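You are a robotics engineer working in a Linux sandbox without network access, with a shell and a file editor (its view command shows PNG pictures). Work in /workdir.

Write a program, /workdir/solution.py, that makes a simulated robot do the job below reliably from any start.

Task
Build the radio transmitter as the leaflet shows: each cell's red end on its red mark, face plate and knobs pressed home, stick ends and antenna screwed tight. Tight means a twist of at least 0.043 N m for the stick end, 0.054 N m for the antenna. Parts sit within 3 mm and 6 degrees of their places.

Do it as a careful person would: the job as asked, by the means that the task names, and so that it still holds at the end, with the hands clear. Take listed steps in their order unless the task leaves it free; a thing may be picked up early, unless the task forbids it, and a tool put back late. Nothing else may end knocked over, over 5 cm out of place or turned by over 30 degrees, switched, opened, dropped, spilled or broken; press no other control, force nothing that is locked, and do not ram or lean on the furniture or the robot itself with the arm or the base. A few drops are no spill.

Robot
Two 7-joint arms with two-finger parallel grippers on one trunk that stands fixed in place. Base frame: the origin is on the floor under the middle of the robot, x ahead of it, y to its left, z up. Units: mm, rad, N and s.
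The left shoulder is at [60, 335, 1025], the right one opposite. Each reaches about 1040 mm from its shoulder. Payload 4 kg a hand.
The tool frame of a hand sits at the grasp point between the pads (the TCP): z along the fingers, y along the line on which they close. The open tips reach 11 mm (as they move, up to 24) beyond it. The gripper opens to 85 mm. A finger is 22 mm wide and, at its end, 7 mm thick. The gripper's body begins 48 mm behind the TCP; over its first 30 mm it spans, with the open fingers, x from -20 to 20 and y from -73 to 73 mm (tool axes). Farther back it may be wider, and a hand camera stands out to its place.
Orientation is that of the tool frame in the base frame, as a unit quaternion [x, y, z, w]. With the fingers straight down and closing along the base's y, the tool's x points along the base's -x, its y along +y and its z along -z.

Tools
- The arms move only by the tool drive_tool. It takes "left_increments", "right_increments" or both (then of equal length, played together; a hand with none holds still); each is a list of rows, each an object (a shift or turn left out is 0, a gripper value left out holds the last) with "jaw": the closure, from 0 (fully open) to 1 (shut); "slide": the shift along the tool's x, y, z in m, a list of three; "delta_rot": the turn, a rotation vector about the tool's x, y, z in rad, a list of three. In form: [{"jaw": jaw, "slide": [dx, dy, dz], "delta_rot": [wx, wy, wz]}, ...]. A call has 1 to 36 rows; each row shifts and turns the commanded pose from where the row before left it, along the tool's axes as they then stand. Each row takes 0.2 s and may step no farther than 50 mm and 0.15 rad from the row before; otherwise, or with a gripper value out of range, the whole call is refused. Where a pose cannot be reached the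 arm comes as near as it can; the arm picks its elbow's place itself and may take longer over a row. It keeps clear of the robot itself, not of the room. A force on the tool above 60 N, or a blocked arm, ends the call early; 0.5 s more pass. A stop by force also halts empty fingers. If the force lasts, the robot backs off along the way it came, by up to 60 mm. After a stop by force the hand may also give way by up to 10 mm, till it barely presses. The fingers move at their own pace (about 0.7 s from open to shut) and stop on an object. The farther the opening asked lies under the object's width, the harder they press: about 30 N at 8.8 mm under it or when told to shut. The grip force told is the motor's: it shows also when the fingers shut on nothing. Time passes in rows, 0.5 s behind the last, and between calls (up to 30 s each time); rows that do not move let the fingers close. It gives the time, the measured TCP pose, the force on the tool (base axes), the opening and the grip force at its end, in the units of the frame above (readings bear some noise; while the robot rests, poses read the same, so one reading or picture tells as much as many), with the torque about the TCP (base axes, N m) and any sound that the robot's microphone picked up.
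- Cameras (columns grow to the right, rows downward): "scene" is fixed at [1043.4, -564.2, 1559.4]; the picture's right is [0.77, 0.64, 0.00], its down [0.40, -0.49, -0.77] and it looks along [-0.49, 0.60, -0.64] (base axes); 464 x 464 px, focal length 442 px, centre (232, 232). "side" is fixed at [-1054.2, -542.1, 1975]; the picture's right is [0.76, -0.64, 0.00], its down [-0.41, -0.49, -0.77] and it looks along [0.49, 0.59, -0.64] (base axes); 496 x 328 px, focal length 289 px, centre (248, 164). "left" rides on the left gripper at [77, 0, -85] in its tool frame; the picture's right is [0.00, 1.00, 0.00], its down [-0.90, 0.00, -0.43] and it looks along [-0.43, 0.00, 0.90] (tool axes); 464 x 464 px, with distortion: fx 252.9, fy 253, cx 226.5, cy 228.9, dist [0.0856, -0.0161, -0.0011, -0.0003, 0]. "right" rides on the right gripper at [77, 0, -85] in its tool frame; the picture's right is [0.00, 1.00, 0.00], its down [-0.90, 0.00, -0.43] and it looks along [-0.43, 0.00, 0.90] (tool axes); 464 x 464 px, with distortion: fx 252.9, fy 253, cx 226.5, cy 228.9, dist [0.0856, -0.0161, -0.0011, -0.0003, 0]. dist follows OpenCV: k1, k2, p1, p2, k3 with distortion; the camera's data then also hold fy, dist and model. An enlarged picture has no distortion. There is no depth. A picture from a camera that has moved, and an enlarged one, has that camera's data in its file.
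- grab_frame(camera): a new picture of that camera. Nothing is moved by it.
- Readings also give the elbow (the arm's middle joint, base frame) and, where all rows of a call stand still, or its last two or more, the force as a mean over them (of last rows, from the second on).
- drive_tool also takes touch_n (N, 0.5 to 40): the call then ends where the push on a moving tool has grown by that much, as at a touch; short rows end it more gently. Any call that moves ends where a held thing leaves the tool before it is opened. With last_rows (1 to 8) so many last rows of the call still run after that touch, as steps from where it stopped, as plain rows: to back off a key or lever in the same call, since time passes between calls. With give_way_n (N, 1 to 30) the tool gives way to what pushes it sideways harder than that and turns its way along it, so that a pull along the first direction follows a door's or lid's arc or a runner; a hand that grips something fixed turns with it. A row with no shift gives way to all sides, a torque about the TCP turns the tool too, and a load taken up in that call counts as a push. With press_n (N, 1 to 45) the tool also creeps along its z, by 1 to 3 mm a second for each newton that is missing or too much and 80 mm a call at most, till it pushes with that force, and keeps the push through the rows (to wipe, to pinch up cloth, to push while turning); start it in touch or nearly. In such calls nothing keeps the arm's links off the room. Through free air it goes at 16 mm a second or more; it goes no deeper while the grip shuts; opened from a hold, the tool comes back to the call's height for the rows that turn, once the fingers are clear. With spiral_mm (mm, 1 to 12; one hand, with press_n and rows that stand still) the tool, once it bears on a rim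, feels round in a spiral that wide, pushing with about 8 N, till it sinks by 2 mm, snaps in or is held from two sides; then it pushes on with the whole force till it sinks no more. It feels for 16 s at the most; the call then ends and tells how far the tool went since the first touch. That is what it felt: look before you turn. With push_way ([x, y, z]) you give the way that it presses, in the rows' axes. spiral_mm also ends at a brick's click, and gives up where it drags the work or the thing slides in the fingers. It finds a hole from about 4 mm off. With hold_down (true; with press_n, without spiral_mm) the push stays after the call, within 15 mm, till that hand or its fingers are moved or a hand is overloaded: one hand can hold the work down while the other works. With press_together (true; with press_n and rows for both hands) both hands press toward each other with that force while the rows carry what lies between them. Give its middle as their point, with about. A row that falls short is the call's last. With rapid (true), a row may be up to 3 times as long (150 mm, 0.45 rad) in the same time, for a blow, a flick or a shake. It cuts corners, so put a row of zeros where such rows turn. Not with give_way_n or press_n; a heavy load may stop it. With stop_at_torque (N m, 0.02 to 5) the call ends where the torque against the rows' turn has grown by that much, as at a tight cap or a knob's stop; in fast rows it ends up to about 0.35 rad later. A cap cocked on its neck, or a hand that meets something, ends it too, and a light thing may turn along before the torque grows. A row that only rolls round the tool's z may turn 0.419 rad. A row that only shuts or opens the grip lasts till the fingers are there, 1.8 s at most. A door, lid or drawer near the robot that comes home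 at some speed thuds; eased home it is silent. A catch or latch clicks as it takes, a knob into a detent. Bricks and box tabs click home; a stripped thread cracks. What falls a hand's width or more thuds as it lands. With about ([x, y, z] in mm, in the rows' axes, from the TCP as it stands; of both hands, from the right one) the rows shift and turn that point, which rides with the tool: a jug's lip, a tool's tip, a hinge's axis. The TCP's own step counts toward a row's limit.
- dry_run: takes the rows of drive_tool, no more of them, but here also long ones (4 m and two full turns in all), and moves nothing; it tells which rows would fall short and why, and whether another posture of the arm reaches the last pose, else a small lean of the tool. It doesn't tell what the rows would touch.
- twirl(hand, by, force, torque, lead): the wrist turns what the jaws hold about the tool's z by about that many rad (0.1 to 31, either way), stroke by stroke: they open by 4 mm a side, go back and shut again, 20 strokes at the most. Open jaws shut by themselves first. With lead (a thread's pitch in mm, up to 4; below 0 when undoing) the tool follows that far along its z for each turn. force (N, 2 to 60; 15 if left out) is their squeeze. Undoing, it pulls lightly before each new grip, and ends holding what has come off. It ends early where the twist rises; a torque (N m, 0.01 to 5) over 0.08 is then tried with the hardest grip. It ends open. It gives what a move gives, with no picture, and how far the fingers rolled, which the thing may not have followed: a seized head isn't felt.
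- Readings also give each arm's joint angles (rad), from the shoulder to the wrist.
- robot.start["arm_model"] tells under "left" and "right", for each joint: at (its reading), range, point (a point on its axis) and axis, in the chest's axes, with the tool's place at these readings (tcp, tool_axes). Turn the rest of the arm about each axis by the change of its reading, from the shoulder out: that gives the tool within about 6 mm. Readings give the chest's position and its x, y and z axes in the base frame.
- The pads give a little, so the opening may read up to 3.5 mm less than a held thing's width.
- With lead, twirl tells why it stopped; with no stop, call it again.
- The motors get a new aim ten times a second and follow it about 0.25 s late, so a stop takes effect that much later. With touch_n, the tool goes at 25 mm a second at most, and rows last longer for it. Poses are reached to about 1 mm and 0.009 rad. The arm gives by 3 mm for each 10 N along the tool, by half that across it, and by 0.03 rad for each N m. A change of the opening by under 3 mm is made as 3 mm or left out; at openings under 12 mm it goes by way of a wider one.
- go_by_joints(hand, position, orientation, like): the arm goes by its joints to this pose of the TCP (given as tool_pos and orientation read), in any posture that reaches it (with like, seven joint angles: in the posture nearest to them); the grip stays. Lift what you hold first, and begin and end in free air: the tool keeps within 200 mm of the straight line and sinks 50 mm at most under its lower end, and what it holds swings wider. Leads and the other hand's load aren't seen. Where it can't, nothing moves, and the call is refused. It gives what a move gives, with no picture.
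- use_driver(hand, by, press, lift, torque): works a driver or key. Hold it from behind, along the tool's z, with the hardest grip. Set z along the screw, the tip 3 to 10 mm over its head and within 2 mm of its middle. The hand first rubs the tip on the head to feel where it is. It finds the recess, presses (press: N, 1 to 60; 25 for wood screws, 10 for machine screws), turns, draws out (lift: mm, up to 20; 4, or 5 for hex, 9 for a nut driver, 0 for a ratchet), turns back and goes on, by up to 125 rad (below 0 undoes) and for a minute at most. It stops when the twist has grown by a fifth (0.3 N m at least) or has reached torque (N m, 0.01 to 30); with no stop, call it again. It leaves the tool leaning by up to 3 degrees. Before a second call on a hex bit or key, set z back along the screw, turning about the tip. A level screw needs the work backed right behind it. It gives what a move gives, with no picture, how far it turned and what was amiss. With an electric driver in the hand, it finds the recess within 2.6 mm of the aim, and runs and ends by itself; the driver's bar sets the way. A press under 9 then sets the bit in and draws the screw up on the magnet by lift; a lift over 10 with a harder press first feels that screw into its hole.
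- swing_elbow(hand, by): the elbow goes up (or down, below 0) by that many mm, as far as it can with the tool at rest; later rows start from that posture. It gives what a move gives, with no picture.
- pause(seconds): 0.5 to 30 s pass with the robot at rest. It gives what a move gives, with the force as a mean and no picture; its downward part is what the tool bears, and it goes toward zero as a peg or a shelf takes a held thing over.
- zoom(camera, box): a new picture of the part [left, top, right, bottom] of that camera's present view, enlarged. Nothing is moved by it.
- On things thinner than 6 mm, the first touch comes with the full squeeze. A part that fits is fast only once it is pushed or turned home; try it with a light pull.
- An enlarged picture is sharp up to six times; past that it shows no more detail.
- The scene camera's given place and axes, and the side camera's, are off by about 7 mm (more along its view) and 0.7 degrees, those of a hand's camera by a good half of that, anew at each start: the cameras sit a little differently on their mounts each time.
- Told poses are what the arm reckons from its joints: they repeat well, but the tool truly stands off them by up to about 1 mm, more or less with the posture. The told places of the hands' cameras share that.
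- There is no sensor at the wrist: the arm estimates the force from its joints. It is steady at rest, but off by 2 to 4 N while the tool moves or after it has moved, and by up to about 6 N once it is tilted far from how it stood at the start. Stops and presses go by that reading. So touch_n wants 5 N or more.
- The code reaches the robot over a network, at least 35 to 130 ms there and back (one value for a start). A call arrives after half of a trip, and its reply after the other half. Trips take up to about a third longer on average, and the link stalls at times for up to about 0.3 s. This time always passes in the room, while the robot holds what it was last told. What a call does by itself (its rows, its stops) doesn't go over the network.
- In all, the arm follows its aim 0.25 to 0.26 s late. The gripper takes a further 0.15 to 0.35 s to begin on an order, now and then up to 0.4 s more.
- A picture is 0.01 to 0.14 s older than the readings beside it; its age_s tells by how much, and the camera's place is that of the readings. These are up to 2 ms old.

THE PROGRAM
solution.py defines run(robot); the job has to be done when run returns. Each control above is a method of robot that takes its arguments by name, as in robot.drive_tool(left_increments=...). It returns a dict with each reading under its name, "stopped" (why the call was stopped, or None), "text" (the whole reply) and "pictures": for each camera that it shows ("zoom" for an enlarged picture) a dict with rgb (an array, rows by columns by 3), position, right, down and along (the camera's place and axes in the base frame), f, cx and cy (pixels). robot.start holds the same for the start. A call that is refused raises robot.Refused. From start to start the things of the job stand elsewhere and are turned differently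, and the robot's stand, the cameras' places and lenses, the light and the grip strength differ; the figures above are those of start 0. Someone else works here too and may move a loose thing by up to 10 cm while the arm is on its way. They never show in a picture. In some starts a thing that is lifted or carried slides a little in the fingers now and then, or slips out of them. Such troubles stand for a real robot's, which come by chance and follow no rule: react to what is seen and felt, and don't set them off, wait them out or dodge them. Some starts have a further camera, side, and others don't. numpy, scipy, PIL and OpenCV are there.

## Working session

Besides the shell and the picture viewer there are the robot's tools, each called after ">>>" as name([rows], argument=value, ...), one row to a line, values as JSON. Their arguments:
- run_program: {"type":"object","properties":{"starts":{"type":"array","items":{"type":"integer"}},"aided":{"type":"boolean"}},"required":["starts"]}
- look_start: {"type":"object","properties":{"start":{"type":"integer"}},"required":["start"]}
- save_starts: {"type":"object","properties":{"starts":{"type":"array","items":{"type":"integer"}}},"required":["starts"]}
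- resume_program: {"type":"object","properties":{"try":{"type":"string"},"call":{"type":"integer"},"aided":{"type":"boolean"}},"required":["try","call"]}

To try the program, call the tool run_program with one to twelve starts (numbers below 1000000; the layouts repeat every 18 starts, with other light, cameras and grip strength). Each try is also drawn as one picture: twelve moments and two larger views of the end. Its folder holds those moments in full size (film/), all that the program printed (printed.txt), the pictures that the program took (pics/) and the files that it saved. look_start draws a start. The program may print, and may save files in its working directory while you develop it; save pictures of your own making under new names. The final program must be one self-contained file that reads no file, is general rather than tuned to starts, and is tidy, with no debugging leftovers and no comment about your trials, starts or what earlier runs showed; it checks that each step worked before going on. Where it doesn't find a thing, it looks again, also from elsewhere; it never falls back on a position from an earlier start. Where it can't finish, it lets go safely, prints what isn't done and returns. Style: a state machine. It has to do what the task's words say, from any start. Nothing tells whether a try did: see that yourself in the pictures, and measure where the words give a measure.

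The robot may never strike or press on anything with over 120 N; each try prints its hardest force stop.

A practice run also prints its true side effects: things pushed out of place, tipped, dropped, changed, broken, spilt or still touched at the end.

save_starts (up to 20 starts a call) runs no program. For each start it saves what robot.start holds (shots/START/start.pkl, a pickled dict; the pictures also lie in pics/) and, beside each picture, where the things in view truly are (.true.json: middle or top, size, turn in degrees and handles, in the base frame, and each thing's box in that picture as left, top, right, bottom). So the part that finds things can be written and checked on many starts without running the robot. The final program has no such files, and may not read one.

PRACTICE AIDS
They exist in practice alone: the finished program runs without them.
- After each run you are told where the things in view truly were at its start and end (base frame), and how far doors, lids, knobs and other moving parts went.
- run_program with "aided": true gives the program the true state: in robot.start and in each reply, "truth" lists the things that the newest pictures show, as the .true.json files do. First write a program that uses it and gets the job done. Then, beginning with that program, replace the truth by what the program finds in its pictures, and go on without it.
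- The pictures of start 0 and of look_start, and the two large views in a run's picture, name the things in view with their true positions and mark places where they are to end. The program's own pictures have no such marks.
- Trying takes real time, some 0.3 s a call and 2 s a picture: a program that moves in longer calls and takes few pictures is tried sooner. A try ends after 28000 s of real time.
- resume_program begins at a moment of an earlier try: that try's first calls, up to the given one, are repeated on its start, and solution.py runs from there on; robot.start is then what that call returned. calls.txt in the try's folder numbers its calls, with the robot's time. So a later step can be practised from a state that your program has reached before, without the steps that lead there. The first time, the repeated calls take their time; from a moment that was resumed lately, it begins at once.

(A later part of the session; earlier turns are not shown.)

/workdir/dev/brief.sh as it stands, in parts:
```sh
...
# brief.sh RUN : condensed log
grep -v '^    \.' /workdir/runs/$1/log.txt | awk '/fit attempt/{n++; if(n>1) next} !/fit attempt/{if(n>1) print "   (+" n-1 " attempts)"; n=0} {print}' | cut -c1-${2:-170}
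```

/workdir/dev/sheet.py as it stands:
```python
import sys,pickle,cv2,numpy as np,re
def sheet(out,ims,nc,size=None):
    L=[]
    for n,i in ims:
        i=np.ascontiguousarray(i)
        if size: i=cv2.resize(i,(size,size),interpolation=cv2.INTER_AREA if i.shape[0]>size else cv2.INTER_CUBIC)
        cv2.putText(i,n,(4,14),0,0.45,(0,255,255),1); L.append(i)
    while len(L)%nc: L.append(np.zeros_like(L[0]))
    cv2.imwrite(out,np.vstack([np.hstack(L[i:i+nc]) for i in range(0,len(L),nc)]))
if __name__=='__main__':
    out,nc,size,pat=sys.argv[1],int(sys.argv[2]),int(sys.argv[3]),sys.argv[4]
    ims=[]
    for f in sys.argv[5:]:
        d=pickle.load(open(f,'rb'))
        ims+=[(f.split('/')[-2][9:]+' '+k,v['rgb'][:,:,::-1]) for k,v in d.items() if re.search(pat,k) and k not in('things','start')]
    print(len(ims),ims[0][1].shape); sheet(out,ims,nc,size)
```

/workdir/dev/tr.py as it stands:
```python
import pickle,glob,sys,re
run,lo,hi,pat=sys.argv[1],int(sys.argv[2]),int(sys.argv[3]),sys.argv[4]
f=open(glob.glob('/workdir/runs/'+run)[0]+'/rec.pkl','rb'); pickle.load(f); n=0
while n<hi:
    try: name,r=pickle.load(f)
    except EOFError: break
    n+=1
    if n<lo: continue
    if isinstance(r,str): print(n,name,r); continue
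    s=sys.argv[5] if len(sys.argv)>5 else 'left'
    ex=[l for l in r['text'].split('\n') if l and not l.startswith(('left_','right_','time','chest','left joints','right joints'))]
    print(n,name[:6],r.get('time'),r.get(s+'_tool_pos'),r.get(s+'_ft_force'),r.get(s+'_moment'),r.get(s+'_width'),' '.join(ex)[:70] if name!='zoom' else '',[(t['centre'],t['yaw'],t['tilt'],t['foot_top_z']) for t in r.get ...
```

```bash
cd /workdir && python dev/tr.py 023_start47 252 275 'face plate|case' | cut -c1-330; python dev/tr.py 023_start53 224 245 'face plate|case' | cut -c1-330;  python dev/tr.py 023_start52 228 238 'face plate|case' | cut -c1-330
```

```text
252 drive_ 434.3 [686.2, 43.3, 835.2] [-0.1, 1.0, 0.0] [-0.09, 0.0, -0.08] 14.1  [([685.0, 43.0, 812.0], -90.0, 1, [800.0, 823.0]), ([684.0, 44.0, 775.0], -90.0, 0, [752.0, 799.0])]
253 drive_ 435.1 [686.6, 43.3, 836.3] [0.0, 1.0, -0.1] [-0.09, 0.01, -0.09] 14.1  [([686.0, 43.0, 813.0], -90.0, 1, [801.0, 824.0]), ([684.0, 44.0, 775.0], -90.0, 0, [752.0, 799.0])]
254 drive_ 437.3 [687.5, 42.8, 832.5] [0.2, 0.4, 1.1] [0.03, 0.05, -0.13] 14.1 stopped in row 8 (left hand): the force on the tool changed by as much [([686.0, 43.0, 809.0], -90.0, 0, [798.0, 821.0]), ([684.0, 44.0, 775.0], -90.0, 0, [752.0, 799.0])]
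255 drive_ 438.9 [687.4, 42.8, 832.5] [-0.4, 0.9, 6.8] [-0.06, 0.21, -0.1] 14.1  [([686.0, 43.0, 809.0], -90.0, 1, [797.0, 821.0]), ([684.0, 44.0, 775.0], -90.0, 0, [752.0, 799.0])]
256 go_by_ 440.6 [687.4, 42.8, 832.5] [0.3, -0.5, 0.5] [0.13, -0.05, -0.06] 14.1  [([686.0, 43.0, 809.0], -90.0, 1, [797.0, 821.0]), ([684.0, 44.0, 775.0], -90.0, 0, [752.0, 799.0])]
257 drive_ 445.5 [685.3, 45.4, 819.1] [-0.7, 1.2, 2.5] [-0.14, -0.03, -0.03] 14.1 the left tool went since the first touch: [-2.4, 2.8, -13.6] stopped i [([684.0, 46.0, 796.0], -90.0, 0, [785.0, 806.0]), ([684.0, 46.0, 775.0], -90.0, 0, [752.0, 799.0])]
258 go_by_ 446.4 [685.2, 45.1, 819.1] [-0.5, 1.4, 2.4] [-0.13, -0.05, -0.03] 14.1  [([684.0, 46.0, 796.0], -90.0, 0, [785.0, 806.0]), ([684.0, 46.0, 775.0], -90.0, 0, [752.0, 799.0])]
259 drive_ 448.1 [685.5, 44.9, 818.8] [-5.2, 3.9, 15.4] [-0.04, 0.19, -0.1] 14.1  [([685.0, 45.0, 796.0], -90.0, 0, [785.0, 806.0]), ([684.0, 46.0, 775.0], -90.0, 0, [752.0, 799.0])]
260 go_by_ 448.9 [685.4, 44.9, 819.0] [-0.7, 1.2, 2.7] [-0.13, -0.07, -0.03] 14.1  [([685.0, 45.0, 796.0], -90.0, 0, [785.0, 806.0]), ([684.0, 46.0, 775.0], -90.0, 0, [752.0, 799.0])]
261 drive_ 450.6 [686.7, 44.4, 818.7] [-5.5, 3.6, 20.3] [0.04, 0.16, -0.06] 14.1  [([686.0, 45.0, 795.0], -90.0, 0, [785.0, 806.0]), ([686.0, 45.0, 775.0], -90.0, 0, [752.0, 799.0])]
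262 go_by_ 451.4 [686.5, 44.5, 818.9] [-0.3, 0.7, 1.9] [-0.04, 0.01, -0.02] 14.1  [([686.0, 45.0, 796.0], -90.0, 0, [785.0, 806.0]), ([686.0, 45.0, 775.0], -90.0, 0, [752.0, 799.0])]
263 drive_ 453.0 [686.4, 44.5, 817.8] [0.1, 0.2, 1.5] [0.0, 0.0, 0.05] 18.2 heard: snap [([686.0, 45.0, 796.0], -90.0, 0, [785.0, 806.0]), ([686.0, 45.0, 775.0], -90.0, 0, [752.0, 799.0])]
264 drive_ 454.3 [686.7, 43.9, 850.8] [0.4, -0.3, -0.7] [0.15, -0.03, -0.08] 18.2  [([686.0, 45.0, 796.0], -90.0, 0, [785.0, 806.0]), ([686.0, 45.0, 775.0], -90.0, 0, [752.0, 799.0])]
265 drive_ 456.1 [691.0, 43.7, 847.0] [0.3, -0.2, 0.2] [0.19, -0.09, -0.02] 10.3  [([686.0, 45.0, 796.0], -90.0, 0, [785.0, 806.0]), ([686.0, 45.0, 775.0], -90.0, 0, [752.0, 799.0])]
266 drive_ 457.4 [691.0, 43.7, 847.0] [0.2, -0.3, 0.2] [0.2, -0.1, -0.02] 0.0  [([686.0, 45.0, 796.0], -90.0, 0, [785.0, 806.0]), ([686.0, 45.0, 775.0], -90.0, 0, [752.0, 799.0])]
267 drive_ 460.2 [692.2, 43.5, 832.1] [-0.4, 1.2, 1.8] [-0.07, -0.08, -0.09] 0.0 stopped in row 11 (left hand): the force on the tool changed by as muc [([686.0, 45.0, 796.0], -90.0, 0, [785.0, 806.0]), ([686.0, 45.0, 775.0], -90.0, 0, [752.0, 799.0])]
268 drive_ 461.8 [692.6, 43.1, 832.0] [-10.7, 6.9, 25.9] [-0.05, 0.28, -0.16] 0.0  [([686.0, 44.0, 796.0], -90.0, 0, [785.0, 806.0]), ([686.0, 45.0, 775.0], -90.0, 0, [752.0, 799.0])]
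269 go_by_ 462.8 [692.7, 43.1, 832.2] [0.0, 1.3, 0.8] [-0.18, -0.1, -0.12] 0.0  [([686.0, 44.0, 796.0], -90.0, 0, [785.0, 806.0]), ([686.0, 45.0, 775.0], -90.0, 0, [752.0, 799.0])]
270 drive_ 464.4 [692.6, 43.1, 831.9] [-13.8, 8.5, 33.7] [0.01, 0.42, -0.15] 0.0  [([686.0, 44.0, 796.0], -90.0, 0, [785.0, 806.0]), ([686.0, 45.0, 775.0], -90.0, 0, [752.0, 799.0])]
271 go_by_ 465.3 [692.5, 43.1, 832.2] [-0.5, 1.8, 2.5] [-0.17, -0.09, -0.12] 0.0  [([686.0, 44.0, 796.0], -90.0, 0, [785.0, 806.0]), ([686.0, 45.0, 775.0], -90.0, 0, [752.0, 799.0])]
272 drive_ 466.6 [691.2, 43.2, 855.6] [-0.2, 0.9, 1.3] [-0.01, 0.04, -0.09] 0.0  [([686.0, 44.0, 796.0], -90.0, 0, [785.0, 806.0]), ([686.0, 45.0, 775.0], -90.0, 0, [752.0, 799.0])]
273 drive_ 469.9 [675.8, 67.6, 910.0] [0.9, -1.1, 1.9] [0.2, 0.03, -0.03] 84.7  [([686.0, 44.0, 796.0], -90.0, 0, [785.0, 806.0]), ([686.0, 45.0, 775.0], -90.0, 0, [752.0, 799.0])]
274 zoom None None None None None  [([686.0, 44.0, 796.0], -90.0, 0, [785.0, 806.0]), ([686.0, 45.0, 775.0], -90.0, 0, [752.0, 799.0])]
275 drive_ 472.0 [669.0, 74.1, 979.0] [0.6, 1.1, 1.3] [-0.07, 0.1, -0.1] 84.7  [([686.0, 44.0, 796.0], -90.0, 0, [785.0, 806.0]), ([686.0, 45.0, 775.0], -90.0, 0, [752.0, 799.0])]
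224 drive_ 373.6 [682.5, 92.8, 836.4] [-2.3, -1.4, -0.1] [0.07, -0.27, 0.03] 14.0  [([683.0, 93.0, 813.0], -90.0, 0, [802.0, 824.0]), ([684.0, 94.0, 775.0], -90.0, 0, [752.0, 799.0])]
225 drive_ 377.2 [683.0, 93.9, 819.5] [-1.8, 1.3, 2.1] [-0.21, -0.19, 0.15] 14.0 stopped in row 14 (left hand): the force on the tool changed by as muc [([684.0, 94.0, 796.0], -90.0, 0, [785.0, 806.0]), ([684.0, 94.0, 775.0], -90.0, 0, [752.0, 799.0])]
226 drive_ 378.8 [683.4, 93.8, 819.3] [-4.8, 3.0, 14.8] [-0.08, 0.06, 0.16] 14.0  [([684.0, 94.0, 796.0], -90.0, 0, [785.0, 806.0]), ([684.0, 94.0, 775.0], -90.0, 0, [752.0, 799.0])]
227 go_by_ 379.6 [683.4, 94.0, 819.5] [-1.9, 0.8, 1.8] [-0.14, -0.21, 0.16] 14.0  [([684.0, 94.0, 796.0], -90.0, 0, [785.0, 806.0]), ([684.0, 94.0, 775.0], -90.0, 0, [752.0, 799.0])]
228 drive_ 381.1 [683.9, 94.0, 818.8] [-9.0, 4.2, 20.3] [-0.12, 0.03, 0.16] 14.0  [([685.0, 94.0, 795.0], -90.0, 0, [785.0, 806.0]), ([684.0, 94.0, 775.0], -90.0, 0, [752.0, 799.0])]
229 go_by_ 382.0 [683.5, 94.1, 819.2] [-1.7, 0.6, 1.7] [-0.25, -0.18, 0.16] 14.0  [([684.0, 94.0, 796.0], -90.0, 0, [785.0, 806.0]), ([684.0, 94.0, 775.0], -90.0, 0, [752.0, 799.0])]
230 drive_ 383.5 [683.5, 94.0, 818.4] [-1.6, -0.7, 1.2] [-0.06, -0.18, 0.15] 18.5 heard: snap [([685.0, 94.0, 796.0], -90.0, 0, [785.0, 806.0]), ([684.0, 94.0, 775.0], -90.0, 0, [752.0, 799.0])]
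231 drive_ 384.7 [683.5, 93.7, 851.5] [-1.0, 0.0, -0.5] [-0.13, -0.16, -0.11] 18.5  [([685.0, 94.0, 796.0], -90.0, 0, [785.0, 806.0]), ([684.0, 94.0, 775.0], -90.0, 0, [752.0, 799.0])]
232 drive_ 386.7 [687.1, 93.2, 844.9] [-1.3, -0.2, 0.5] [-0.13, -0.01, -0.07] 10.4  [([685.0, 94.0, 796.0], -90.0, 0, [785.0, 806.0]), ([684.0, 94.0, 775.0], -90.0, 0, [752.0, 799.0])]
233 drive_ 387.7 [687.1, 93.3, 844.8] [-1.1, -0.2, 0.4] [-0.12, 0.01, -0.08] 0.0  [([685.0, 94.0, 796.0], -90.0, 0, [785.0, 806.0]), ([684.0, 94.0, 775.0], -90.0, 0, [752.0, 799.0])]
234 drive_ 390.5 [687.3, 93.9, 830.3] [-2.6, -0.8, 2.7] [0.09, -0.17, 0.02] 0.0 stopped in row 11 (left hand): the force on the tool changed by as muc [([685.0, 94.0, 796.0], -90.0, 0, [785.0, 806.0]), ([684.0, 94.0, 775.0], -90.0, 0, [752.0, 799.0])]
235 drive_ 392.1 [687.5, 93.8, 830.2] [-11.4, 3.2, 25.9] [0.19, 0.15, 0.0] 0.0  [([685.0, 94.0, 796.0], -90.0, 0, [785.0, 806.0]), ([684.0, 94.0, 775.0], -90.0, 0, [752.0, 799.0])]
236 go_by_ 392.9 [687.5, 93.8, 830.3] [-2.3, -0.8, 2.9] [0.07, -0.16, 0.02] 0.0  [([685.0, 94.0, 796.0], -90.0, 0, [785.0, 806.0]), ([684.0, 94.0, 775.0], -90.0, 0, [752.0, 799.0])]
237 drive_ 394.5 [687.6, 93.8, 830.2] [-14.5, 4.8, 35.1] [0.23, 0.32, -0.03] 0.0  [([685.0, 94.0, 796.0], -90.0, 0, [785.0, 806.0]), ([684.0, 94.0, 775.0], -90.0, 0, [752.0, 799.0])]
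238 go_by_ 395.4 [687.7, 93.7, 830.3] [-2.1, -1.0, 2.7] [0.12, -0.16, 0.02] 0.0  [([685.0, 94.0, 796.0], -90.0, 0, [785.0, 806.0]), ([685.0, 94.0, 775.0], -90.0, 0, [752.0, 799.0])]
239 drive_ 396.6 [686.8, 93.5, 853.8] [-2.1, -1.1, -0.7] [0.1, -0.14, -0.09] 0.0  [([685.0, 94.0, 796.0], -90.0, 0, [785.0, 806.0]), ([685.0, 94.0, 775.0], -90.0, 0, [752.0, 799.0])]
240 drive_ 399.8 [676.2, 116.9, 907.4] [-1.0, -1.9, -0.2] [0.31, -0.16, -0.25] 84.8  [([685.0, 94.0, 796.0], -90.0, 0, [785.0, 806.0]), ([685.0, 94.0, 775.0], -90.0, 0, [752.0, 799.0])]
241 zoom None None None None None  [([685.0, 94.0, 796.0], -90.0, 0, [785.0, 806.0]), ([685.0, 94.0, 775.0], -90.0, 0, [752.0, 799.0])]
242 drive_ 401.4 [670.7, 111.9, 977.4] [0.0, -1.5, 0.0] [0.11, 0.05, -0.06] 84.8  [([685.0, 94.0, 796.0], -90.0, 0, [785.0, 806.0]), ([685.0, 94.0, 775.0], -90.0, 0, [752.0, 799.0])]
243 zoom None None None None None  [([685.0, 94.0, 796.0], -90.0, 0, [785.0, 806.0]), ([685.0, 94.0, 775.0], -90.0, 0, [752.0, 799.0])]
244 drive_ 403.2 [694.7, 106.8, 907.1] [-0.4, -1.4, 1.3] [0.17, 0.08, -0.03] 84.8  [([685.0, 94.0, 796.0], -90.0, 0, [785.0, 806.0]), ([685.0, 94.0, 775.0], -90.0, 0, [752.0, 799.0])]
245 zoom None None None None None  [([685.0, 94.0, 796.0], -90.0, 0, [785.0, 806.0]), ([685.0, 94.0, 775.0], -90.0, 0, [752.0, 799.0])]
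228 drive_ 382.5 [686.8, 45.6, 819.1] [0.7, -2.3, 2.0] [0.27, 0.17, 0.32] 14.0 stopped in row 13 (left hand): the force on the tool changed by as muc [([686.0, 45.0, 796.0], -90.0, 0, [785.0, 806.0]), ([686.0, 45.0, 775.0], -90.0, 0, [752.0, 799.0])]
229 drive_ 384.1 [687.2, 45.4, 818.9] [-4.5, -0.5, 14.5] [0.39, 0.39, 0.3] 14.0  [([687.0, 45.0, 796.0], -90.0, 0, [785.0, 806.0]), ([686.0, 45.0, 775.0], -90.0, 0, [752.0, 799.0])]
230 go_by_ 385.0 [686.9, 45.4, 819.1] [0.2, -2.0, 2.2] [0.29, 0.15, 0.31] 14.0  [([686.0, 45.0, 796.0], -90.0, 0, [785.0, 806.0]), ([686.0, 45.0, 775.0], -90.0, 0, [752.0, 799.0])]
231 drive_ 386.6 [686.5, 45.2, 817.9] [-8.6, 2.0, 18.2] [0.38, -0.07, 0.38] 14.0 heard: snap [([686.0, 45.0, 795.0], -90.0, 0, [784.0, 805.0]), ([686.0, 45.0, 775.0], -90.0, 0, [752.0, 799.0])]
232 go_by_ 387.4 [686.5, 45.3, 817.9] [-0.5, -2.2, 0.0] [0.3, -0.45, 0.28] 14.0  [([686.0, 45.0, 795.0], -90.0, 0, [784.0, 805.0]), ([686.0, 45.0, 775.0], -90.0, 0, [752.0, 799.0])]
233 drive_ 388.7 [686.5, 45.3, 818.0] [-0.4, -2.4, -0.3] [0.37, -0.25, 0.34] 18.4  [([686.0, 45.0, 795.0], -90.0, 0, [784.0, 805.0]), ([686.0, 45.0, 775.0], -90.0, 0, [752.0, 799.0])]
234 drive_ 389.9 [686.4, 45.1, 850.0] [0.3, -1.1, -1.9] [0.17, -0.21, 0.38] 18.4  [([686.0, 45.0, 795.0], -90.0, 0, [784.0, 805.0]), ([686.0, 45.0, 775.0], -90.0, 0, [752.0, 799.0])]
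235 drive_ 393.0 [673.7, 66.7, 911.3] [-0.7, -2.3, -0.8] [0.27, -0.13, 0.49] 85.3  [([686.0, 45.0, 795.0], -90.0, 0, [784.0, 805.0]), ([686.0, 45.0, 775.0], -90.0, 0, [752.0, 799.0])]
236 zoom None None None None None  [([686.0, 45.0, 795.0], -90.0, 0, [784.0, 805.0]), ([686.0, 45.0, 775.0], -90.0, 0, [752.0, 799.0])]
237 drive_ 395.0 [580.4, 170.8, 904.8] [2.4, 0.1, -0.8] [0.16, 0.36, 0.28] 85.3  [([686.0, 45.0, 795.0], -90.0, 0, [784.0, 805.0]), ([686.0, 45.0, 775.0], -90.0, 0, [752.0, 799.0])]
238 zoom None None None None None  [([686.0, 45.0, 795.0], -90.0, 0, [784.0, 805.0]), ([686.0, 45.0, 775.0], -90.0, 0, [752.0, 799.0])]
```

```bash
cd /workdir && for s in 41 42 43 44 45 46 49 51 52; do echo == $s; awk '/^CARRY.*knob/{p=1} /^(CHECK|SET_DOWN|RECOVER|PLAN)/{p=0} p' runs/023_start$s/log.txt | grep -E 'INSERT|press=|snap|touch=6|attempt|SETBACK|PRESS' | awk '/fit attempt/{l=$0; next} {if(l&&$0~/INSERT/)print l; l=""; print}' | sed -e 's/the left tool went since the first touch//; s/the right tool went since the first touch//; s/stopped in row.*//; s/fit attempt//' | cut -c1-140; done | head -230
```

```text
== 41
    menu knob sup 0.85 d[ 0.3  0.3 -1.1] r[ 0.2  0.1 -0. ] TRUE d[-1.1 -1.5 -1.2] y-122 t0
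INSERT #620 t1164 menu knob
    .l n10 [619.4 -18.6 817.7] e[-0.1 -0.1 -1. ] a0.3 F[-0.3 -0.8  1.1] w27.3 touch=6 
    .l n5 [619.9 -19.  817.3] e[ 0.4 -0.5 -1. ] a0.4 F[-4.2  2.  16.4] w27.3 press=16 
    .l n5 [620.1 -19.2 816.4] e[ 0.2 -0.2 -0.9] a0.1 F[-5.7  4.2 21.7] w27.3 press=22 heard: snap
    trim knob sup 0.91 d[ 0.6 -0.  -0.4] r[ 0.2 -0.3 -0. ] TRUE d[-1.8 -0.4 -0.7] y-140 t0
INSERT #643 t1199 trim knob
    .l n10 [752.3 105.8 818.8] e[0.3 0.3 0.4] a0.3 F[ 1.3  1.2 -1. ] w15.9 touch=6 
    .l n5 [752.8 105.5 816.7] e[ 0.7 -0.1 -1.9] a0.6 F[-4.3  1.5 14.7] w15.9 press=16 
    .l n5 [753.7 105.3 815.6] e[ 0.9 -0.2 -1.1] a0.7 F[-6.2  2.2 20. ] w15.9 press=22 heard: snap
    trim knob sup 0.90 d[ 0.7 -0.2 -0.4] r[0.8 2.9 0. ] TRUE d[-2.1 -0.1 -0.9] y-91 t0
INSERT #670 t1250 trim knob
    .l n10 [746.  -14.5 820.3] e[ 0.8 -0.2  0.1] a0.2 F[ 2.2 -0.1  1.2] w16.5 touch=6 
    .l n5 [746.7 -14.8 818.6] e[ 1.2 -0.4 -1.6] a0.8 F[-2.   2.2 12.8] w15.9 press=16 heard: snap
== 42
    menu knob sup 0.81 d[ 0.3  0.  -1.3] r[-0.2  1.1  0. ] TRUE d[-1.3  0.1 -1.1] y-149 t0
INSERT #508 t1026 menu knob
    .l n10 [619.9 -16.9 820.5] e[0.1 0.1 0.6] a0.5 F[-1.   0.5 -0.6] w27.1 touch=6 
    .l n5 [620.4 -17.4 817.9] e[ 0.6 -0.4 -2.2] a0.4 F[-5.5  3.2 15.9] w27.1 press=16 
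    .l n5 [620.9 -17.8 817.2] e[ 0.5 -0.4 -0.7] a0.1 F[-6.8  5.6 20.3] w27.1 press=22 heard: snap
    trim knob sup 0.88 d[ 0.1  0.  -0.1] r[ 0.  -0.3 -0. ] TRUE d[-1.  -0.3 -0.1] y122 t1
INSERT #532 t1066 trim knob
    .l n10 [754.3 105.6 819.8] e[ 0.3 -0.3  0.6] a0.3 F[0.4 0.4 3.5] w16.3 touch=6 
    .l n5 [754.9 105.5 818.4] e[ 0.8 -0.3 -1.1] a0.5 F[-2.3  2.3 15.5] w16.3 press=16 
    .l n5 [755.9 105.6 817.1] e[ 1.   0.1 -1.3] a0.6 F[-6.   4.3 19.6] w16.3 press=22 heard: snap
    trim knob sup 0.91 d[-0.2  0.   0.1] r[ 0.2  0.5 -0. ] TRUE d[-0.7  0.9  0.3] y132 t1
INSERT #559 t1105 trim knob
    .l n10 [748.4 -14.1 819.9] e[ 0.8 -0.   0.7] a0.3 F[1.6 1.  2.1] w16.1 touch=6 
    .l n5 [748.6 -14.3 819. ] e[ 0.2 -0.2 -0.9] a0.6 F[-3.2  4.5 14.9] w16.1 press=16 
    .l n5 [749.3 -14.7 818.5] e[ 0.7 -0.4 -0.5] a1.0 F[-6.9  6.3 20.5] w16.1 press=22 
== 43
    menu knob sup 0.88 d[-0.1 -1.  -0.5] r[ 3.5 -0.3  0. ] TRUE d[-0.4  1.1 -1.3] y-62 t1
INSERT #498 t1128 menu knob
    .l n10 [621.7  -6.  818.6] e[ 0.2 -0.2 -0. ] a0.2 F[ 2.  -0.8  1.1] w26.8 touch=6 
    .l n5 [622.1  -6.1 816.9] e[ 0.5 -0.2 -1.7] a0.5 F[-3.3  3.  14.9] w26.8 press=16 heard: snap
    trim knob sup 0.85 d[-0.4 -0.1 -0. ] r[-0.   0.2  0. ] TRUE d[-1.1 -0.4 -1.2] y-29 t1
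INSERT #519 t1168 trim knob
    .l n10 [753.9 106.5 818. ] e[ 0.1  0.8 -0.4] a0.2 F[ 2.7 -0.8 -0.1] w16.4 touch=6 
    .l n5 [755.1 106.2 816.5] e[ 1.2  0.2 -1.7] a0.3 F[-2.6  1.2 15.2] w16.4 press=16 
    .l n5 [754.9 106.2 815.7] e[-0.2  0.  -0.8] a0.5 F[-7.9  2.5 19.6] w16.4 press=22 heard: snap
    trim knob sup 0.72 d[-0.   0.1 -1.2] r[ 0.3  0.8 -0. ] TRUE d[-1.4  0.3  0.4] y-53 t1
INSERT #565 t1252 trim knob
    .l n10 [740.9 -12.5 825.9] e[-0.3 -0.2  8. ] a0.3 F[4.  1.9 1.9] w16.0 touch=6 
    .l n5 [740.9 -12.6 825.8] e[ 0.  -0.1 -0.1] a0.3 F[1.1 3.3 7.6] w16.0 press=8 
    .l n5 [739.7 -11.6 817. ] e[-1.2  1.  -8.8] a1.9 F[2.8 1.  0.6] w16.0 press=12 spira=4 : [-0.9, 0.7, -8.4] | 
    .l n5 [741.1 -12.4 816.2] e[ 1.4 -0.8 -0.8] a1.3 F[-3.6  4.5 15.3] w16.0 press=16 
== 44
    menu knob sup 0.82 d[-0.5 -0.9 -0.9] r[0.3 0.  0. ] TRUE d[-0.4 -1.7 -2.2] y-79 t0
INSERT #479 t1018 menu knob
    .l n10 [620.8 -17.  817.6] e[-0.5  0.3 -0.9] a0.4 F[-0.3 -0.3  1.8] w27.2 touch=6 
    .l n5 [621.3 -17.3 817. ] e[ 0.2 -0.1 -1.2] a0.4 F[-5.8  2.8 15.6] w27.2 press=16 
    .l n5 [621.3 -17.8 816.1] e[ 0.  -0.5 -0.9] a0.1 F[-7.8  4.4 21.7] w27.2 press=22 heard: snap
    trim knob sup 0.87 d[-0.5  0.2 -0.4] r[ 0. -0. -0.] TRUE d[-1.3  0.1 -0.9] y118 t0
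INSERT #504 t1053 trim knob
    .l n10 [754.5 106.6 824.3] e[-0.1  1.   4.5] a0.3 F[-0.1  0.1  1.5] w16.0 touch=6 
    .l n5 [755.4 106.6 817.8] e[ 0.9 -0.  -6.5] a0.2 F[-6.1  3.  14.2] w16.0 press=16 
    .l n5 [755.3 106.9 816.6] e[-0.1  0.3 -1.2] a0.4 F[-9.9  2.9 20.4] w16.0 press=22 heard: snap
    trim knob sup 0.87 d[ 0.9 -0.7 -0.5] r[0.3 0.1 0. ] TRUE d[-1.6  0.1 -2.1] y95 t0
INSERT #530 t1096 trim knob
    .l n10 [749.2 -12.5 820.4] e[0.4 0.5 0.3] a0.2 F[-0.6 -1.7  1.5] w16.0 touch=6 
    .l n5 [749.5 -12.8 819.2] e[ 0.6  0.  -1. ] a0.7 F[-7.2  2.9 15.2] w16.0 press=16 
    .l n5 [749.5 -12.6 817.9] e[ 0.   0.2 -1.3] a0.6 F[-10.8   3.3  19.9] w16.0 press=22 heard: snap
== 45
    menu knob sup 0.88 d[ 0.4 -0.2 -1.6] r[ 0.1 -0.1 -0. ] TRUE d[ 1.5 -0.6 -1.5] y-167 t0
INSERT #447 t991 menu knob
    .r n10 [622.  -17.6 819.4] e[ 0.2 -0.5 -0.3] a0.4 F[ 0.7 -0.2  2.1] w27.2 touch=6 
    .r n5 [622.7 -17.3 817.7] e[ 0.8 -0.  -1.9] a0.3 F[-5.5 -3.  18.6] w27.2 press=16 
    .r n5 [622.6 -17.4 816.6] e[-0.1 -0.1 -1.1] a0.3 F[-6.6 -5.1 21. ] w27.2 press=22 heard: snap
    trim knob sup 0.86 d[-1.2 -0.1 -0.3] r[ 0.1  0.7 -0. ] TRUE d[ 0.9  0.5 -0.5] y144 t0
INSERT #471 t1028 trim knob
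    .l n10 [758.1 107.4 825.5] e[0.6 0.5 6.7] a0.3 F[-1.   1.2  0.7] w16.4 touch=6 
    .l n5 [758.3 107.2 825.5] e[ 0.2 -0.2  0. ] a0.4 F[-2.7  2.2  7.5] w16.4 press=8 
    .l n5 [753.9 106.6 816.5] e[-4.4 -0.6 -9. ] a0.5 F[-0.7  2.3  1.6] w15.9 press=12 spira=4 : [-4.8, -0.3, -9.0] | 
    .l n5 [754.8 106.1 816.4] e[ 0.9 -0.5 -0.1] a0.4 F[-5.5  4.5 15.1] w16.4 press=16 
    .l n5 [755.1 106.2 814.9] e[ 0.3  0.1 -1.5] a0.5 F[-9.   5.9 18.7] w15.9 press=22 heard: snap
    trim knob sup 0.79 d[ 0.4 -0.4 -0.2] r[ 0.4  0.4 -0. ] TRUE d[0.2 0.9 0.4] y176 t1
INSERT #498 t1072 trim knob
    .l n10 [750.1 -12.7 820.7] e[-0.4 -0.   0.4] a0.2 F[0.3 0.4 1. ] w16.4 touch=6 
    .l n5 [750.5 -13.3 818.5] e[ 0.1 -0.6 -2. ] a0.6 F[-7.3  3.5 13.9] w16.4 press=16 
    .l n5 [751.2 -13.6 816.3] e[ 0.7 -0.3 -2.2] a0.8 F[-8.5  5.7 19.5] w16.4 press=22 heard: snap
== 46
    menu knob sup 0.92 d[-0.2  0.5 -0.6] r[-0.1  0.   0. ] TRUE d[-1.1  0.8 -1.6] y52 t0
INSERT #471 t999 menu knob
    .l n10 [620.7 -18.5 824.8] e[0.5 1.2 6.4] a0.1 F[-0.1  2.3  1.3] w26.8 touch=6 
    .l n5 [620.8 -18.9 825.1] e[ 0.1 -0.4  0.3] a0.1 F[-2.5  5.1  8.6] w26.8 press=8 
    .l n5 [620.5 -17.7 817.3] e[-0.3  1.2 -7.8] a0.5 F[0.8 1.4 1.6] w26.8 press=12 spira=4 : [-0.2, 0.6, -7.3] | 
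    .l n5 [620.7 -17.7 817. ] e[ 0.2  0.  -0.3] a0.3 F[-4.4  4.6 15.7] w26.8 press=16 
    .l n5 [620.5 -17.4 815.7] e[-0.2  0.3 -1.3] a0.1 F[-6.8  6.2 20.4] w26.8 press=22 heard: snap
    trim knob sup 0.91 d[-0.1  0.1  0.1] r[-0.3  0.7 -0. ] TRUE d[-0.1 -0.2 -0.5] y152 t2
INSERT #502 t1044 trim knob
    .r n10 [742.5 101.1 817.8] e[-0.4  0.3  0.2] a0.4 F[-0.9  0.5  2.1] w16.4 touch=6 
    .r n5 [743.6 101.6 816.3] e[ 0.8  0.7 -1.4] a0.9 F[-5.6 -1.2 14.5] w16.4 press=16 heard: snap
    trim knob sup 0.91 d[ 0.1 -0.1 -0.1] r[ 0.1  0.3 -0. ] TRUE d[ 1.7 -0.3 -0. ] y94 t1
INSERT #526 t1087 trim knob
    .l n10 [749.7 -14.8 820.1] e[ 0.1  0.1 -0.2] a0.3 F[0.8 0.1 1.5] w15.9 touch=6 
    .l n5 [750.2 -14.9 818.9] e[ 0.6 -0.1 -1.3] a0.4 F[-4.3  3.4 15. ] w15.9 press=16 
    .l n5 [750.3 -15.3 818. ] e[ 0.1 -0.4 -0.9] a0.8 F[-9.6  6.8 20.5] w15.9 press=22 heard: snap
== 49
    menu knob sup 0.88 d[-1.4  0.  -1.5] r[ 0.2  0.3 -0. ] TRUE d[-1.7  0.4 -2.3] y-23 t0
INSERT #443 t965 menu knob
    .r n10 [620.5 -65.9 825.1] e[-0.9  0.5  5.9] a0.4 F[-3.9  1.   2.7] w27.2 touch=6 
    .r n5 [621.4 -65.7 824.4] e[ 0.9  0.2 -0.7] a0.2 F[-8.6 -1.1 15.5] w27.2 press=16 
    .r n5 [622.8 -66.1 819.6] e[ 1.4 -0.4 -4.8] a0.5 F[-4.3 -2.  13.3] w27.2 press=22 
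PRESS #451 t976 menu knob
    .r n11 [620.9 -66.  830.2] e[0.3 0.5 4.5] a0.1 F[0.4 0.  1.7] w0.0 touch=6 
    .r n5 [621.4 -66.1 828.6] e[ 0.5 -0.1 -1.6] a0.2 F[-5.4 -3.6 24.4] w0.0 press=26 heard: snap
    trim knob sup 0.31 d[ 0.1 -0.7  2.2] r[-3.  -0.6  0. ] TRUE d[-1.5  1.5 -3.8] y-132 t5
INSERT #496 t1066 trim knob
    .l n10 [754.6  73.7 820.1] e[ 0.  -0.2  1.5] a0.4 F[-2.3 -2.3  2.5] w16.0 touch=6 
    .l n5 [755.3  73.7 818. ] e[ 0.7 -0.1 -1.2] a0.6 F[-6.1  2.9 15.2] w16.0 press=16 heard: snap
    trim knob sup 0.27 d[ 0.3 -0.1  0.4] r[0.2 0.6 0. ] TRUE d[ 0.1 -0.2 -6.4] y-79 t1
INSERT #545 t1162 trim knob
    .r n10 [742.6 -60.3 824.7] e[-0.  -0.   7.8] a0.3 F[-2.1 -0.8  2.1] w16.0 touch=6 
    .r n5 [742.7 -60.2 824.7] e[0.1 0.1 0. ] a0.3 F[-4.3 -1.7  7.8] w16.0 press=8 
    .r n5 [741.3 -60.  816.4] e[-1.4  0.2 -8.3] a1.6 F[-1.  -1.   2.8] w16.0 press=12 spira=4 : [-1.4, 0.1, -8.1] | 
    .r n5 [741.4 -60.  815. ] e[ 0.1  0.  -1.4] a0.7 F[-6.6 -3.7 14.4] w16.0 press=16 heard: snap
== 51
    menu knob sup 0.89 d[-0.2 -0.2 -0.3] r[ 1.2 -1.5  0. ] TRUE d[ 0.6 -0.4 -1.4] y-55 t3
INSERT #500 t1062 menu knob
    .l n10 [625.2 -14.2 828. ] e[ 0.3 -0.2  7.6] a0.2 F[ 1.   0.5 -1.3] w27.2 touch=6 
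    .l n5 [625.5 -14.4 828. ] e[ 0.3 -0.2  0. ] a0.2 F[-0.7  1.3  7.2] w27.2 press=8 
    .l n5 [621.2 -13.8 818.6] e[-4.3  0.6 -9.4] a0.8 F[2.4 0.4 1.7] w27.2 press=12 spira=4 : [-4.3, 0.5, -9.1] | 
    .l n5 [621.5 -14.2 818.1] e[ 0.3 -0.4 -0.5] a0.1 F[-1.9  3.9 16.6] w27.2 press=16 
    .l n5 [621.7 -14.9 816.5] e[ 0.2 -0.7 -1.6] a0.2 F[-5.4  4.9 19.9] w27.6 press=22 heard: snap
    trim knob sup 0.88 d[-2.2 -0.5  0.1] r[0.1 1.  0. ] TRUE d[1.  0.2 0.7] y-45 t0
INSERT #527 t1104 trim knob
    .l n10 [758.9 106.9 827.1] e[0.5 0.4 7.6] a0.2 F[ 1.4 -0.5 -0.7] w16.0 touch=6 
    .l n5 [759.4 106.7 827.1] e[ 0.5 -0.2  0. ] a0.3 F[-0.6  0.7  7.4] w16.0 press=8 
    .l n5 [754.3 109.2 817.8] e[-5.1  2.5 -9.3] a0.6 F[1.7 1.4 0.8] w16.0 press=12 spira=4 : [-5.4, 2.8, -9.2] | 
    .l n5 [755.6 108.7 817.2] e[ 1.3 -0.5 -0.6] a0.9 F[-3.4  2.9 15.1] w16.0 press=16 
    .l n5 [755.9 108.7 815.6] e[ 0.3  0.  -1.6] a0.5 F[-9.2  2.9 20.4] w16.0 press=22 heard: snap
    trim knob sup 0.82 d[ 0.  -0.1 -0.3] r[ 0.3  0.3 -0. ] TRUE d[ 0.5  0.1 -0.4] y127 t1
INSERT #556 t1150 trim knob
    .l n10 [752.3 -12.5 827.3] e[-0.   0.4  5.7] a0.1 F[-0.4 -2.   0. ] w16.4 touch=6 
    .l n5 [755.4 -13.5 824.5] e[ 3.1 -1.  -2.8] a0.6 F[ 0.   1.4 13. ] w16.4 press=16 
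    .l n5 [760.5 -16.3 819.3] e[ 5.1 -2.8 -5.2] a1.4 F[ 1.  -0.2 12.4] w16.4 press=22 
PRESS #564 t1161 trim knob
    .r n11 [762.8 -16.4 829.6] e[ 0.4 -0.2  0.2] a0.0 F[-0.2  0.  -0.2] w0.0 touch=6 
    .r n5 [766.2  -8.1 827.4] e[ 3.6  8.2 -2.1] a1.8 F[-0.8  4.9 20.8] w0.0 press=26 
    .r n5 [769.7  -0.2 821.7] e[ 3.5  7.9 -5.7] a1.6 F[-2.2  4.6 22.9] w0.0 press=36 
  SETBACK the trim knob does not snap in
    trim knob sup 0.86 d[ 0.7 -0.5  0.8] r[0.2 0.7 0. ] TRUE d[-0.2 -0.7  0.8] y168 t1
INSERT #624 t1271 trim knob
    .r n10 [742.  -10.5 817.1] e[ 0.5 -0.1 -0. ] a0.2 F[-0.2 -0.3  0.4] w16.0 touch=6 
    .r n5 [742.3 -10.  815.6] e[ 0.6  0.4 -1.5] a0.7 F[-4.7 -2.8 15.3] w16.0 press=16 
    .r n5 [742.3 -10.  814.4] e[ 0.   0.  -1.2] a1.0 F[-9.5 -4.6 20.9] w16.0 press=22 heard: snap
== 52
    menu knob sup 0.87 d[-0.7 -0.1 -1.2] r[-0.   0.1 -0. ] TRUE d[-0.4  0.3 -1.8] y-128 t0
INSERT #446 t1001 menu knob
    .l n10 [621.6 -16.5 827.2] e[-0.  -0.3  7.5] a0.4 F[-0.6 -2.4  1.4] w26.7 touch=6 
    .l n5 [621.9 -16.9 827.2] e[ 0.3 -0.4  0. ] a0.3 F[-1.1 -0.8  7.6] w26.7 press=8 
    .l n5 [618.2 -17.1 818.2] e[-3.7 -0.2 -9. ] a0.3 F[-0.6 -0.9  1.6] w26.7 press=12 spira=4 : [-3.7, -0.1, -9.0] | 
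    .l n5 [618.6 -17.1 817.8] e[ 0.4  0.  -0.4] a0.4 F[-3.6 -0.6 15.7] w26.7 press=16 
    .l n5 [619.2 -17.4 816.1] e[ 0.6 -0.3 -1.7] a0.5 F[-7.3  1.5 20.2] w26.7 press=22 heard: snap
    trim knob sup 0.87 d[-1.6 -0.1 -0. ] r[ 0.   0.3 -0. ] TRUE d[1.  0.1 0.2] y-166 t0
INSERT #474 t1044 trim knob
    .l n10 [757.6 106.1 825.8] e[-0.5 -0.1  7. ] a0.2 F[ 0.3 -0.5 -0.6] w15.9 touch=6 
    .l n5 [757.6 106.1 825.9] e[-0.   0.   0.1] a0.3 F[-3.8  0.9  7.6] w15.9 press=8 
    .l n5 [756.1 106.5 817.4] e[-1.5  0.4 -8.5] a0.8 F[-0.4 -0.9 -0.3] w15.9 press=12 spira=4 : [-1.8, 0.7, -8.5] | 
    .l n5 [756.1 106.1 817. ] e[ 0.  -0.4 -0.4] a0.5 F[-7.5  2.2 15.8] w15.9 press=16 
    .l n5 [755.8 106.3 815.8] e[-0.3  0.2 -1.2] a0.6 F[-12.6   2.2  19.6] w15.9 press=22 heard: snap
    trim knob sup 0.82 d[-0.1 -0.  -0.2] r[ 0.  -0.1 -0. ] TRUE d[ 0.6  0.6 -1.3] y53 t0
INSERT #505 t1090 trim knob
    .l n10 [752.1 -15.  821. ] e[-0.7  0.   0.7] a0.4 F[-3.6 -2.8  1.6] w16.5 touch=6 
    .l n5 [752.  -15.3 818.2] e[-0.5 -0.3 -2.4] a0.7 F[-9.7  0.2 14.8] w16.5 press=16 
    .l n5 [752.  -15.5 816.4] e[ 0.  -0.2 -1.8] a0.7 F[-9.1  2.8 18.2] w16.5 press=22 heard: snap
```

```bash
cd /workdir && awk '/^INSPECT.*trim knob/{p=1} /^CHECK.*trim/{if(p)exit} p' runs/023_start45/log.txt | cut -c1-200; python dev/tr.py 023_start45 466 480 'trim|case' | cut -c1-360
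```

```text
INSPECT #457 t1005 trim knob
    .r n12 [596.3  56.8 881.1] e[ 0.1 -0.4 -0.4] a0.3 F[-0.6 -0.8  3.1] w85.2  
    .r n8 [560.9 110.2 903.8] e[0.5 0.4 0.5] a0.3 F[-1.2 -0.5  1.6] w85.2  
   ways trim knob 2 1.14 [555.7 123.3 760.4] y8.2 t0.0 TRUE d[-0.3  0.3  0.4] y170 t0
PLAN #461 t1010 trim knob
   move trim knob left w16 gap5.0 c0.6 seat=True lean 13>13 take[552.3 121.4 780.2] put[755.5 106.3 818.6]
PICK #461 t1010 trim knob
    .r n15 [ 450.5 -380.5  999.1] e[ 0.5 -0.5 -0.7] a0.2 F[-0.5  0.8  0.7] w85.2  
    .l n13 [543.6 116.9 822.6] e[ 0.1  0.4 -1.4] a0.2 F[-0.8  1.5  1.7] w85.2  
   fit pick trim knob sup 0.96 d[0.8 0.2 0. ] r[-0.  -0.1 -0.6] TRUE d[0.6 0.5 0.4] y170 t0
    .l n4 [553.1 122.2 809.2] e[ 0.1  0.6 -0.3] a0.2 F[-1.   2.1  1. ] w26.0  
    .l n8 [552.9 121.8 778.9] e[-0.1  0.2 -1.3] a0.2 F[0.7 1.  0.2] w26.0 touch=7 
    .l n1 [552.9 121.9 778.8] e[-0.1  0.2 -0.9] a0.1 F[0.6 1.  0.2] w16.4  
    .l n3 [553.4 121.7 809.8] e[0.4 0.1 0.3] a0.3 F[-0.8  2.  -1.3] w16.4  
CARRY #468 t1025 trim knob
    .l n8 [756.2 106.7 847.3] e[ 0.8  0.4 -0.5] a0.1 F[-1.   1.   2.2] w16.4  
   fit attempt trim knob sup 0.86 d[-1.2 -0.1 -0.3] r[ 0.1  0.7 -0. ] TRUE d[ 0.9  0.5 -0.5] y144 t0
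   fit locate_case face plate sup 0.97 d[0.7 0.6 1.8] r[ 0.   0.  -0.3] TRUE d[0.9 0.4 2.6] y-90 t0
   margins rise 0.0 room 29.5
    .l n1 [757.5 106.2 849.6] e[ 0.  -0.7 -0.1] a0.4 F[-0.8  1.3  1.8] w16.4  
INSERT #471 t1028 trim knob
    .l n3 [757.5 106.9 833.2] e[ 0.  -0.  -0.1] a0.3 F[-1.4  1.1  1.1] w16.4  
    .l n10 [758.1 107.4 825.5] e[0.6 0.5 6.7] a0.3 F[-1.   1.2  0.7] w16.4 touch=6 stopped in row 10 (left hand): the force on the tool changed by as muc
    .l n5 [758.3 107.2 825.5] e[ 0.2 -0.2  0. ] a0.4 F[-2.7  2.2  7.5] w16.4 press=8 
    .l JUMP [758.3 107.2 825.5]
    .l n5 [753.9 106.6 816.5] e[-4.4 -0.6 -9. ] a0.5 F[-0.7  2.3  1.6] w15.9 press=12 spira=4 the left tool went since the first touch: [-4.8, -0.3, -9.0] | stopped in row 5 (left hand): it sank and b
    .l JUMP [753.9 106.6 816.5]
    .l n5 [754.8 106.1 816.4] e[ 0.9 -0.5 -0.1] a0.4 F[-5.5  4.5 15.1] w16.4 press=16 
    .l JUMP [754.7 106.  816.7]
    .l n5 [755.1 106.2 814.9] e[ 0.3  0.1 -1.5] a0.5 F[-9.   5.9 18.7] w15.9 press=22 heard: snap
    .l JUMP [755.1 106.2 815. ]
    .l n1 [755.  106.3 814.8] e[-0.1  0.1 -0.1] a0.0 F[-0.9  2.2  0.1] w20.4  
    .l n3 [754.4 105.6 845.6] e[-0.7 -0.6 -0.2] a0.2 F[-1.   1.3 -1.3] w20.4  
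466 drive_ 1022.4 [553.2, 121.8, 778.9] [0.7, 1.0, 0.2] [-0.23, 0.23, 0.11] 26.0  [([528.0, 295.0, 760.0], 80.0, 0, [752.0, 769.0]), ([556.0, 123.0, 760.0], 170.0, 0, [752.0, 769.0]), ([686.0, 45.0, 775.0], -90.0, 0, [752.0, 799.0])]
467 drive_ 1023.5 [553.2, 121.9, 778.8] [0.6, 1.0, 0.2] [-0.22, 0.22, 0.1] 16.4  [([528.0, 295.0, 760.0], 80.0, 0, [752.0, 769.0]), ([556.0, 124.0, 761.0], 171.0, 0, [752.0, 769.0]), ([686.0, 45.0, 775.0], -90.0, 0, [752.0, 799.0])]
468 drive_ 1024.8 [553.7, 121.7, 809.8] [-0.8, 2.0, -1.3] [-0.27, -0.12, 0.0] 16.4  [([528.0, 295.0, 760.0], 80.0, 0, [752.0, 769.0]), ([556.0, 123.0, 791.0], 170.0, 0, [783.0, 800.0]), ([686.0, 45.0, 775.0], -90.0, 0, [752.0, 799.0])]
469 drive_ 1027.2 [756.5, 106.7, 847.3] [-1.0, 1.0, 2.2] [-0.09, -0.06, 0.1] 16.4  [([528.0, 295.0, 760.0], 80.0, 0, [752.0, 769.0]), ([759.0, 107.0, 829.0], 144.0, 0, [820.0, 837.0]), ([686.0, 45.0, 775.0], -90.0, 0, [752.0, 799.0])]
470 zoom None None None None None  [([528.0, 295.0, 760.0], 80.0, 0, [752.0, 769.0]), ([759.0, 107.0, 829.0], 144.0, 0, [820.0, 837.0]), ([686.0, 45.0, 775.0], -90.0, 0, [752.0, 799.0])]
471 drive_ 1028.1 [757.8, 106.2, 849.6] [-0.8, 1.3, 1.8] [-0.14, -0.03, 0.1] 16.4  [([528.0, 295.0, 760.0], 80.0, 0, [752.0, 769.0]), ([761.0, 106.0, 831.0], 143.0, 1, [823.0, 840.0]), ([686.0, 45.0, 775.0], -90.0, 0, [752.0, 799.0])]
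472 drive_ 1029.2 [757.8, 106.9, 833.2] [-1.4, 1.1, 1.1] [-0.11, -0.07, 0.12] 16.4  [([528.0, 295.0, 760.0], 80.0, 0, [752.0, 769.0]), ([761.0, 107.0, 815.0], 143.0, 1, [806.0, 823.0]), ([686.0, 45.0, 775.0], -90.0, 0, [752.0, 799.0])]
473 drive_ 1031.9 [758.4, 107.4, 825.5] [-1.0, 1.2, 0.7] [-0.14, 0.01, 0.1] 16.4 stopped in row 10 (left hand): the force on the tool changed by as muc [([528.0, 295.0, 760.0], 80.0, 0, [752.0, 769.0]), ([762.0, 107.0, 807.0], 143.0, 1, [799.0, 816.0]), ([686.0, 45.0, 775.0], -90.0, 0, [752.0, 799.0])]
474 drive_ 1033.5 [758.6, 107.2, 825.5] [-2.7, 2.2, 7.5] [-0.08, 0.05, 0.07] 16.4  [([528.0, 295.0, 760.0], 80.0, 0, [752.0, 769.0]), ([762.0, 107.0, 807.0], 143.0, 1, [798.0, 816.0]), ([686.0, 45.0, 775.0], -90.0, 0, [752.0, 799.0])]
475 go_by_ 1034.3 [758.6, 107.2, 825.5] [-1.1, 0.8, 0.7] [-0.09, -0.04, 0.11] 16.4  [([528.0, 295.0, 760.0], 80.0, 0, [752.0, 769.0]), ([762.0, 107.0, 807.0], 143.0, 1, [799.0, 816.0]), ([686.0, 45.0, 775.0], -90.0, 0, [752.0, 799.0])]
476 drive_ 1038.6 [754.2, 106.6, 816.5] [-0.7, 2.3, 1.6] [-0.22, 0.04, -0.09] 15.9 the left tool went since the first touch: [-4.8, -0.3, -9.0] stopped i [([528.0, 295.0, 760.0], 80.0, 0, [752.0, 769.0]), ([758.0, 107.0, 798.0], 143.0, 0, [790.0, 807.0]), ([685.0, 45.0, 775.0], -90.0, 0, [752.0, 799.0])]
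477 go_by_ 1039.4 [754.2, 106.6, 816.5] [-0.6, 2.1, 1.6] [-0.23, 0.04, -0.06] 15.9  [([528.0, 295.0, 760.0], 80.0, 0, [752.0, 769.0]), ([758.0, 107.0, 798.0], 143.0, 0, [790.0, 807.0]), ([685.0, 45.0, 775.0], -90.0, 0, [752.0, 799.0])]
478 drive_ 1040.9 [755.1, 106.1, 816.4] [-5.5, 4.5, 15.1] [-0.22, 0.03, -0.06] 16.4  [([528.0, 295.0, 760.0], 80.0, 0, [752.0, 769.0]), ([759.0, 106.0, 798.0], 144.0, 1, [789.0, 807.0]), ([685.0, 44.0, 775.0], -90.0, 0, [752.0, 799.0])]
479 go_by_ 1041.7 [755.0, 106.0, 816.7] [-0.9, 2.1, 1.9] [-0.29, -0.02, -0.07] 15.9  [([528.0, 295.0, 760.0], 80.0, 0, [752.0, 769.0]), ([759.0, 106.0, 798.0], 144.0, 1, [790.0, 807.0]), ([685.0, 44.0, 775.0], -90.0, 0, [752.0, 799.0])]
480 drive_ 1043.3 [755.4, 106.2, 814.9] [-9.0, 5.9, 18.7] [-0.23, 0.0, -0.08] 15.9 heard: snap [([528.0, 295.0, 760.0], 80.0, 0, [752.0, 769.0]), ([759.0, 106.0, 797.0], 144.0, 0, [788.0, 806.0]), ([686.0, 44.0, 775.0], -90.0, 0, [752.0, 799.0])]
```

```bash
cd /workdir && cat dev/replay.py; time python dev/replay.py 023_start45 'locate_case|attempt' 440 500
```

```text
import sys,pickle,glob,os,re,io
sys.path.insert(0,'/workdir/dev')
from sheet import sheet
class Done(BaseException): pass
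class Fake:
    class Refused(Exception): pass
    def __init__(s,run,upto=1e9):
        s.f=open(run+'/rec.pkl','rb'); s.start=pickle.load(s.f); s.n=0; s.upto=upto
    def __getattr__(s,name):
        def call(**kw):
            s.n+=1
            try: n,r=pickle.load(s.f)
            except EOFError: raise Done('end')
            if n!=name or s.n>s.upto: raise Done('diverged at %d: %s vs %s'%(s.n,name,n))
            if isinstance(r,str): raise s.Refused(r)
            r['pictures']={k:dict(p,rgb=cv2.imdecode(p['rgb'],1)) for k,p in r['pictures'].items()}
            return r
        return call
def show(v,outlines=(),pose=None,shows=None,k=1.5):
    im=cv2.resize(np.ascontiguousarray((255*(v.rgb/255)**0.8).astype(np.uint8)[:,:,::-1]),None,fx=k,fy=k,interpolation=cv2.INTER_CUBIC)
    if outlines:
        for _,P,px,n in trace(v,outlines,inv(v.camera)@pose,shows or View.shows):
            for p in px: cv2.circle(im,tuple(((p+0.5)*k*16-8).astype(int).tolist()),18,(0,255,255),-1,cv2.LINE_AA,4)
    return im
def load_program(run,current):
    fs=sorted(glob.glob('/workdir/src/*.py'))+['/workdir/dev/wrap.py'] if current else [run+'/solution.py']
    for f in fs: exec(compile(open(f).read(),f,'exec'),globals())
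def replay(run_dir,upto=1e9,log=None):
    Dev.replay=True; Dev.log=log or io.StringIO(); Dev.calls=0
    try: globals()['run'](Fake(run_dir,upto))
    except Done as e: print(e)
if __name__=='__main__':
    # replay.py RUN pattern lo hi [cur] : overlay sheet of the fits between two calls
    rd=glob.glob('/workdir/runs/'+sys.argv[1])[0]; pat,lo,hi=sys.argv[2],int(sys.argv[3]),int(sys.argv[4])
    load_program(rd,len(sys.argv)>5); ims={}
    def hook(who,views,outlines,pose,shows,sup):
        if re.search(pat,who) and lo<=Dev.calls<=hi:
            for i,v in enumerate(views):
                key=(who,id(v.rgb) if who=='ways' else Dev.calls,i,id(outlines))
                if key not in ims or who=='ways' or sup>ims[key][2]: ims[key]=('%d %s %.2f'%(Dev.calls,who,sup),show(v,outlines,pose,shows),sup,v)
    Dev.hook=hook; replay(rd,hi,open('/workdir/v/replay.txt','w'))
    ims=[v[:2] for v in ims.values()]; n=len(ims); nc=2 if n<=4 else 3 if n<=9 else 4 if n<=16 else 5 if n<=25 else 6
    print(n); sheet('/workdir/v/a.png',ims,min(nc,n),min(696,1500//nc))
diverged at 501: drive_tool vs drive_tool
6
real	0m44.652s
user	0m43.266s
sys	0m0.749s
```

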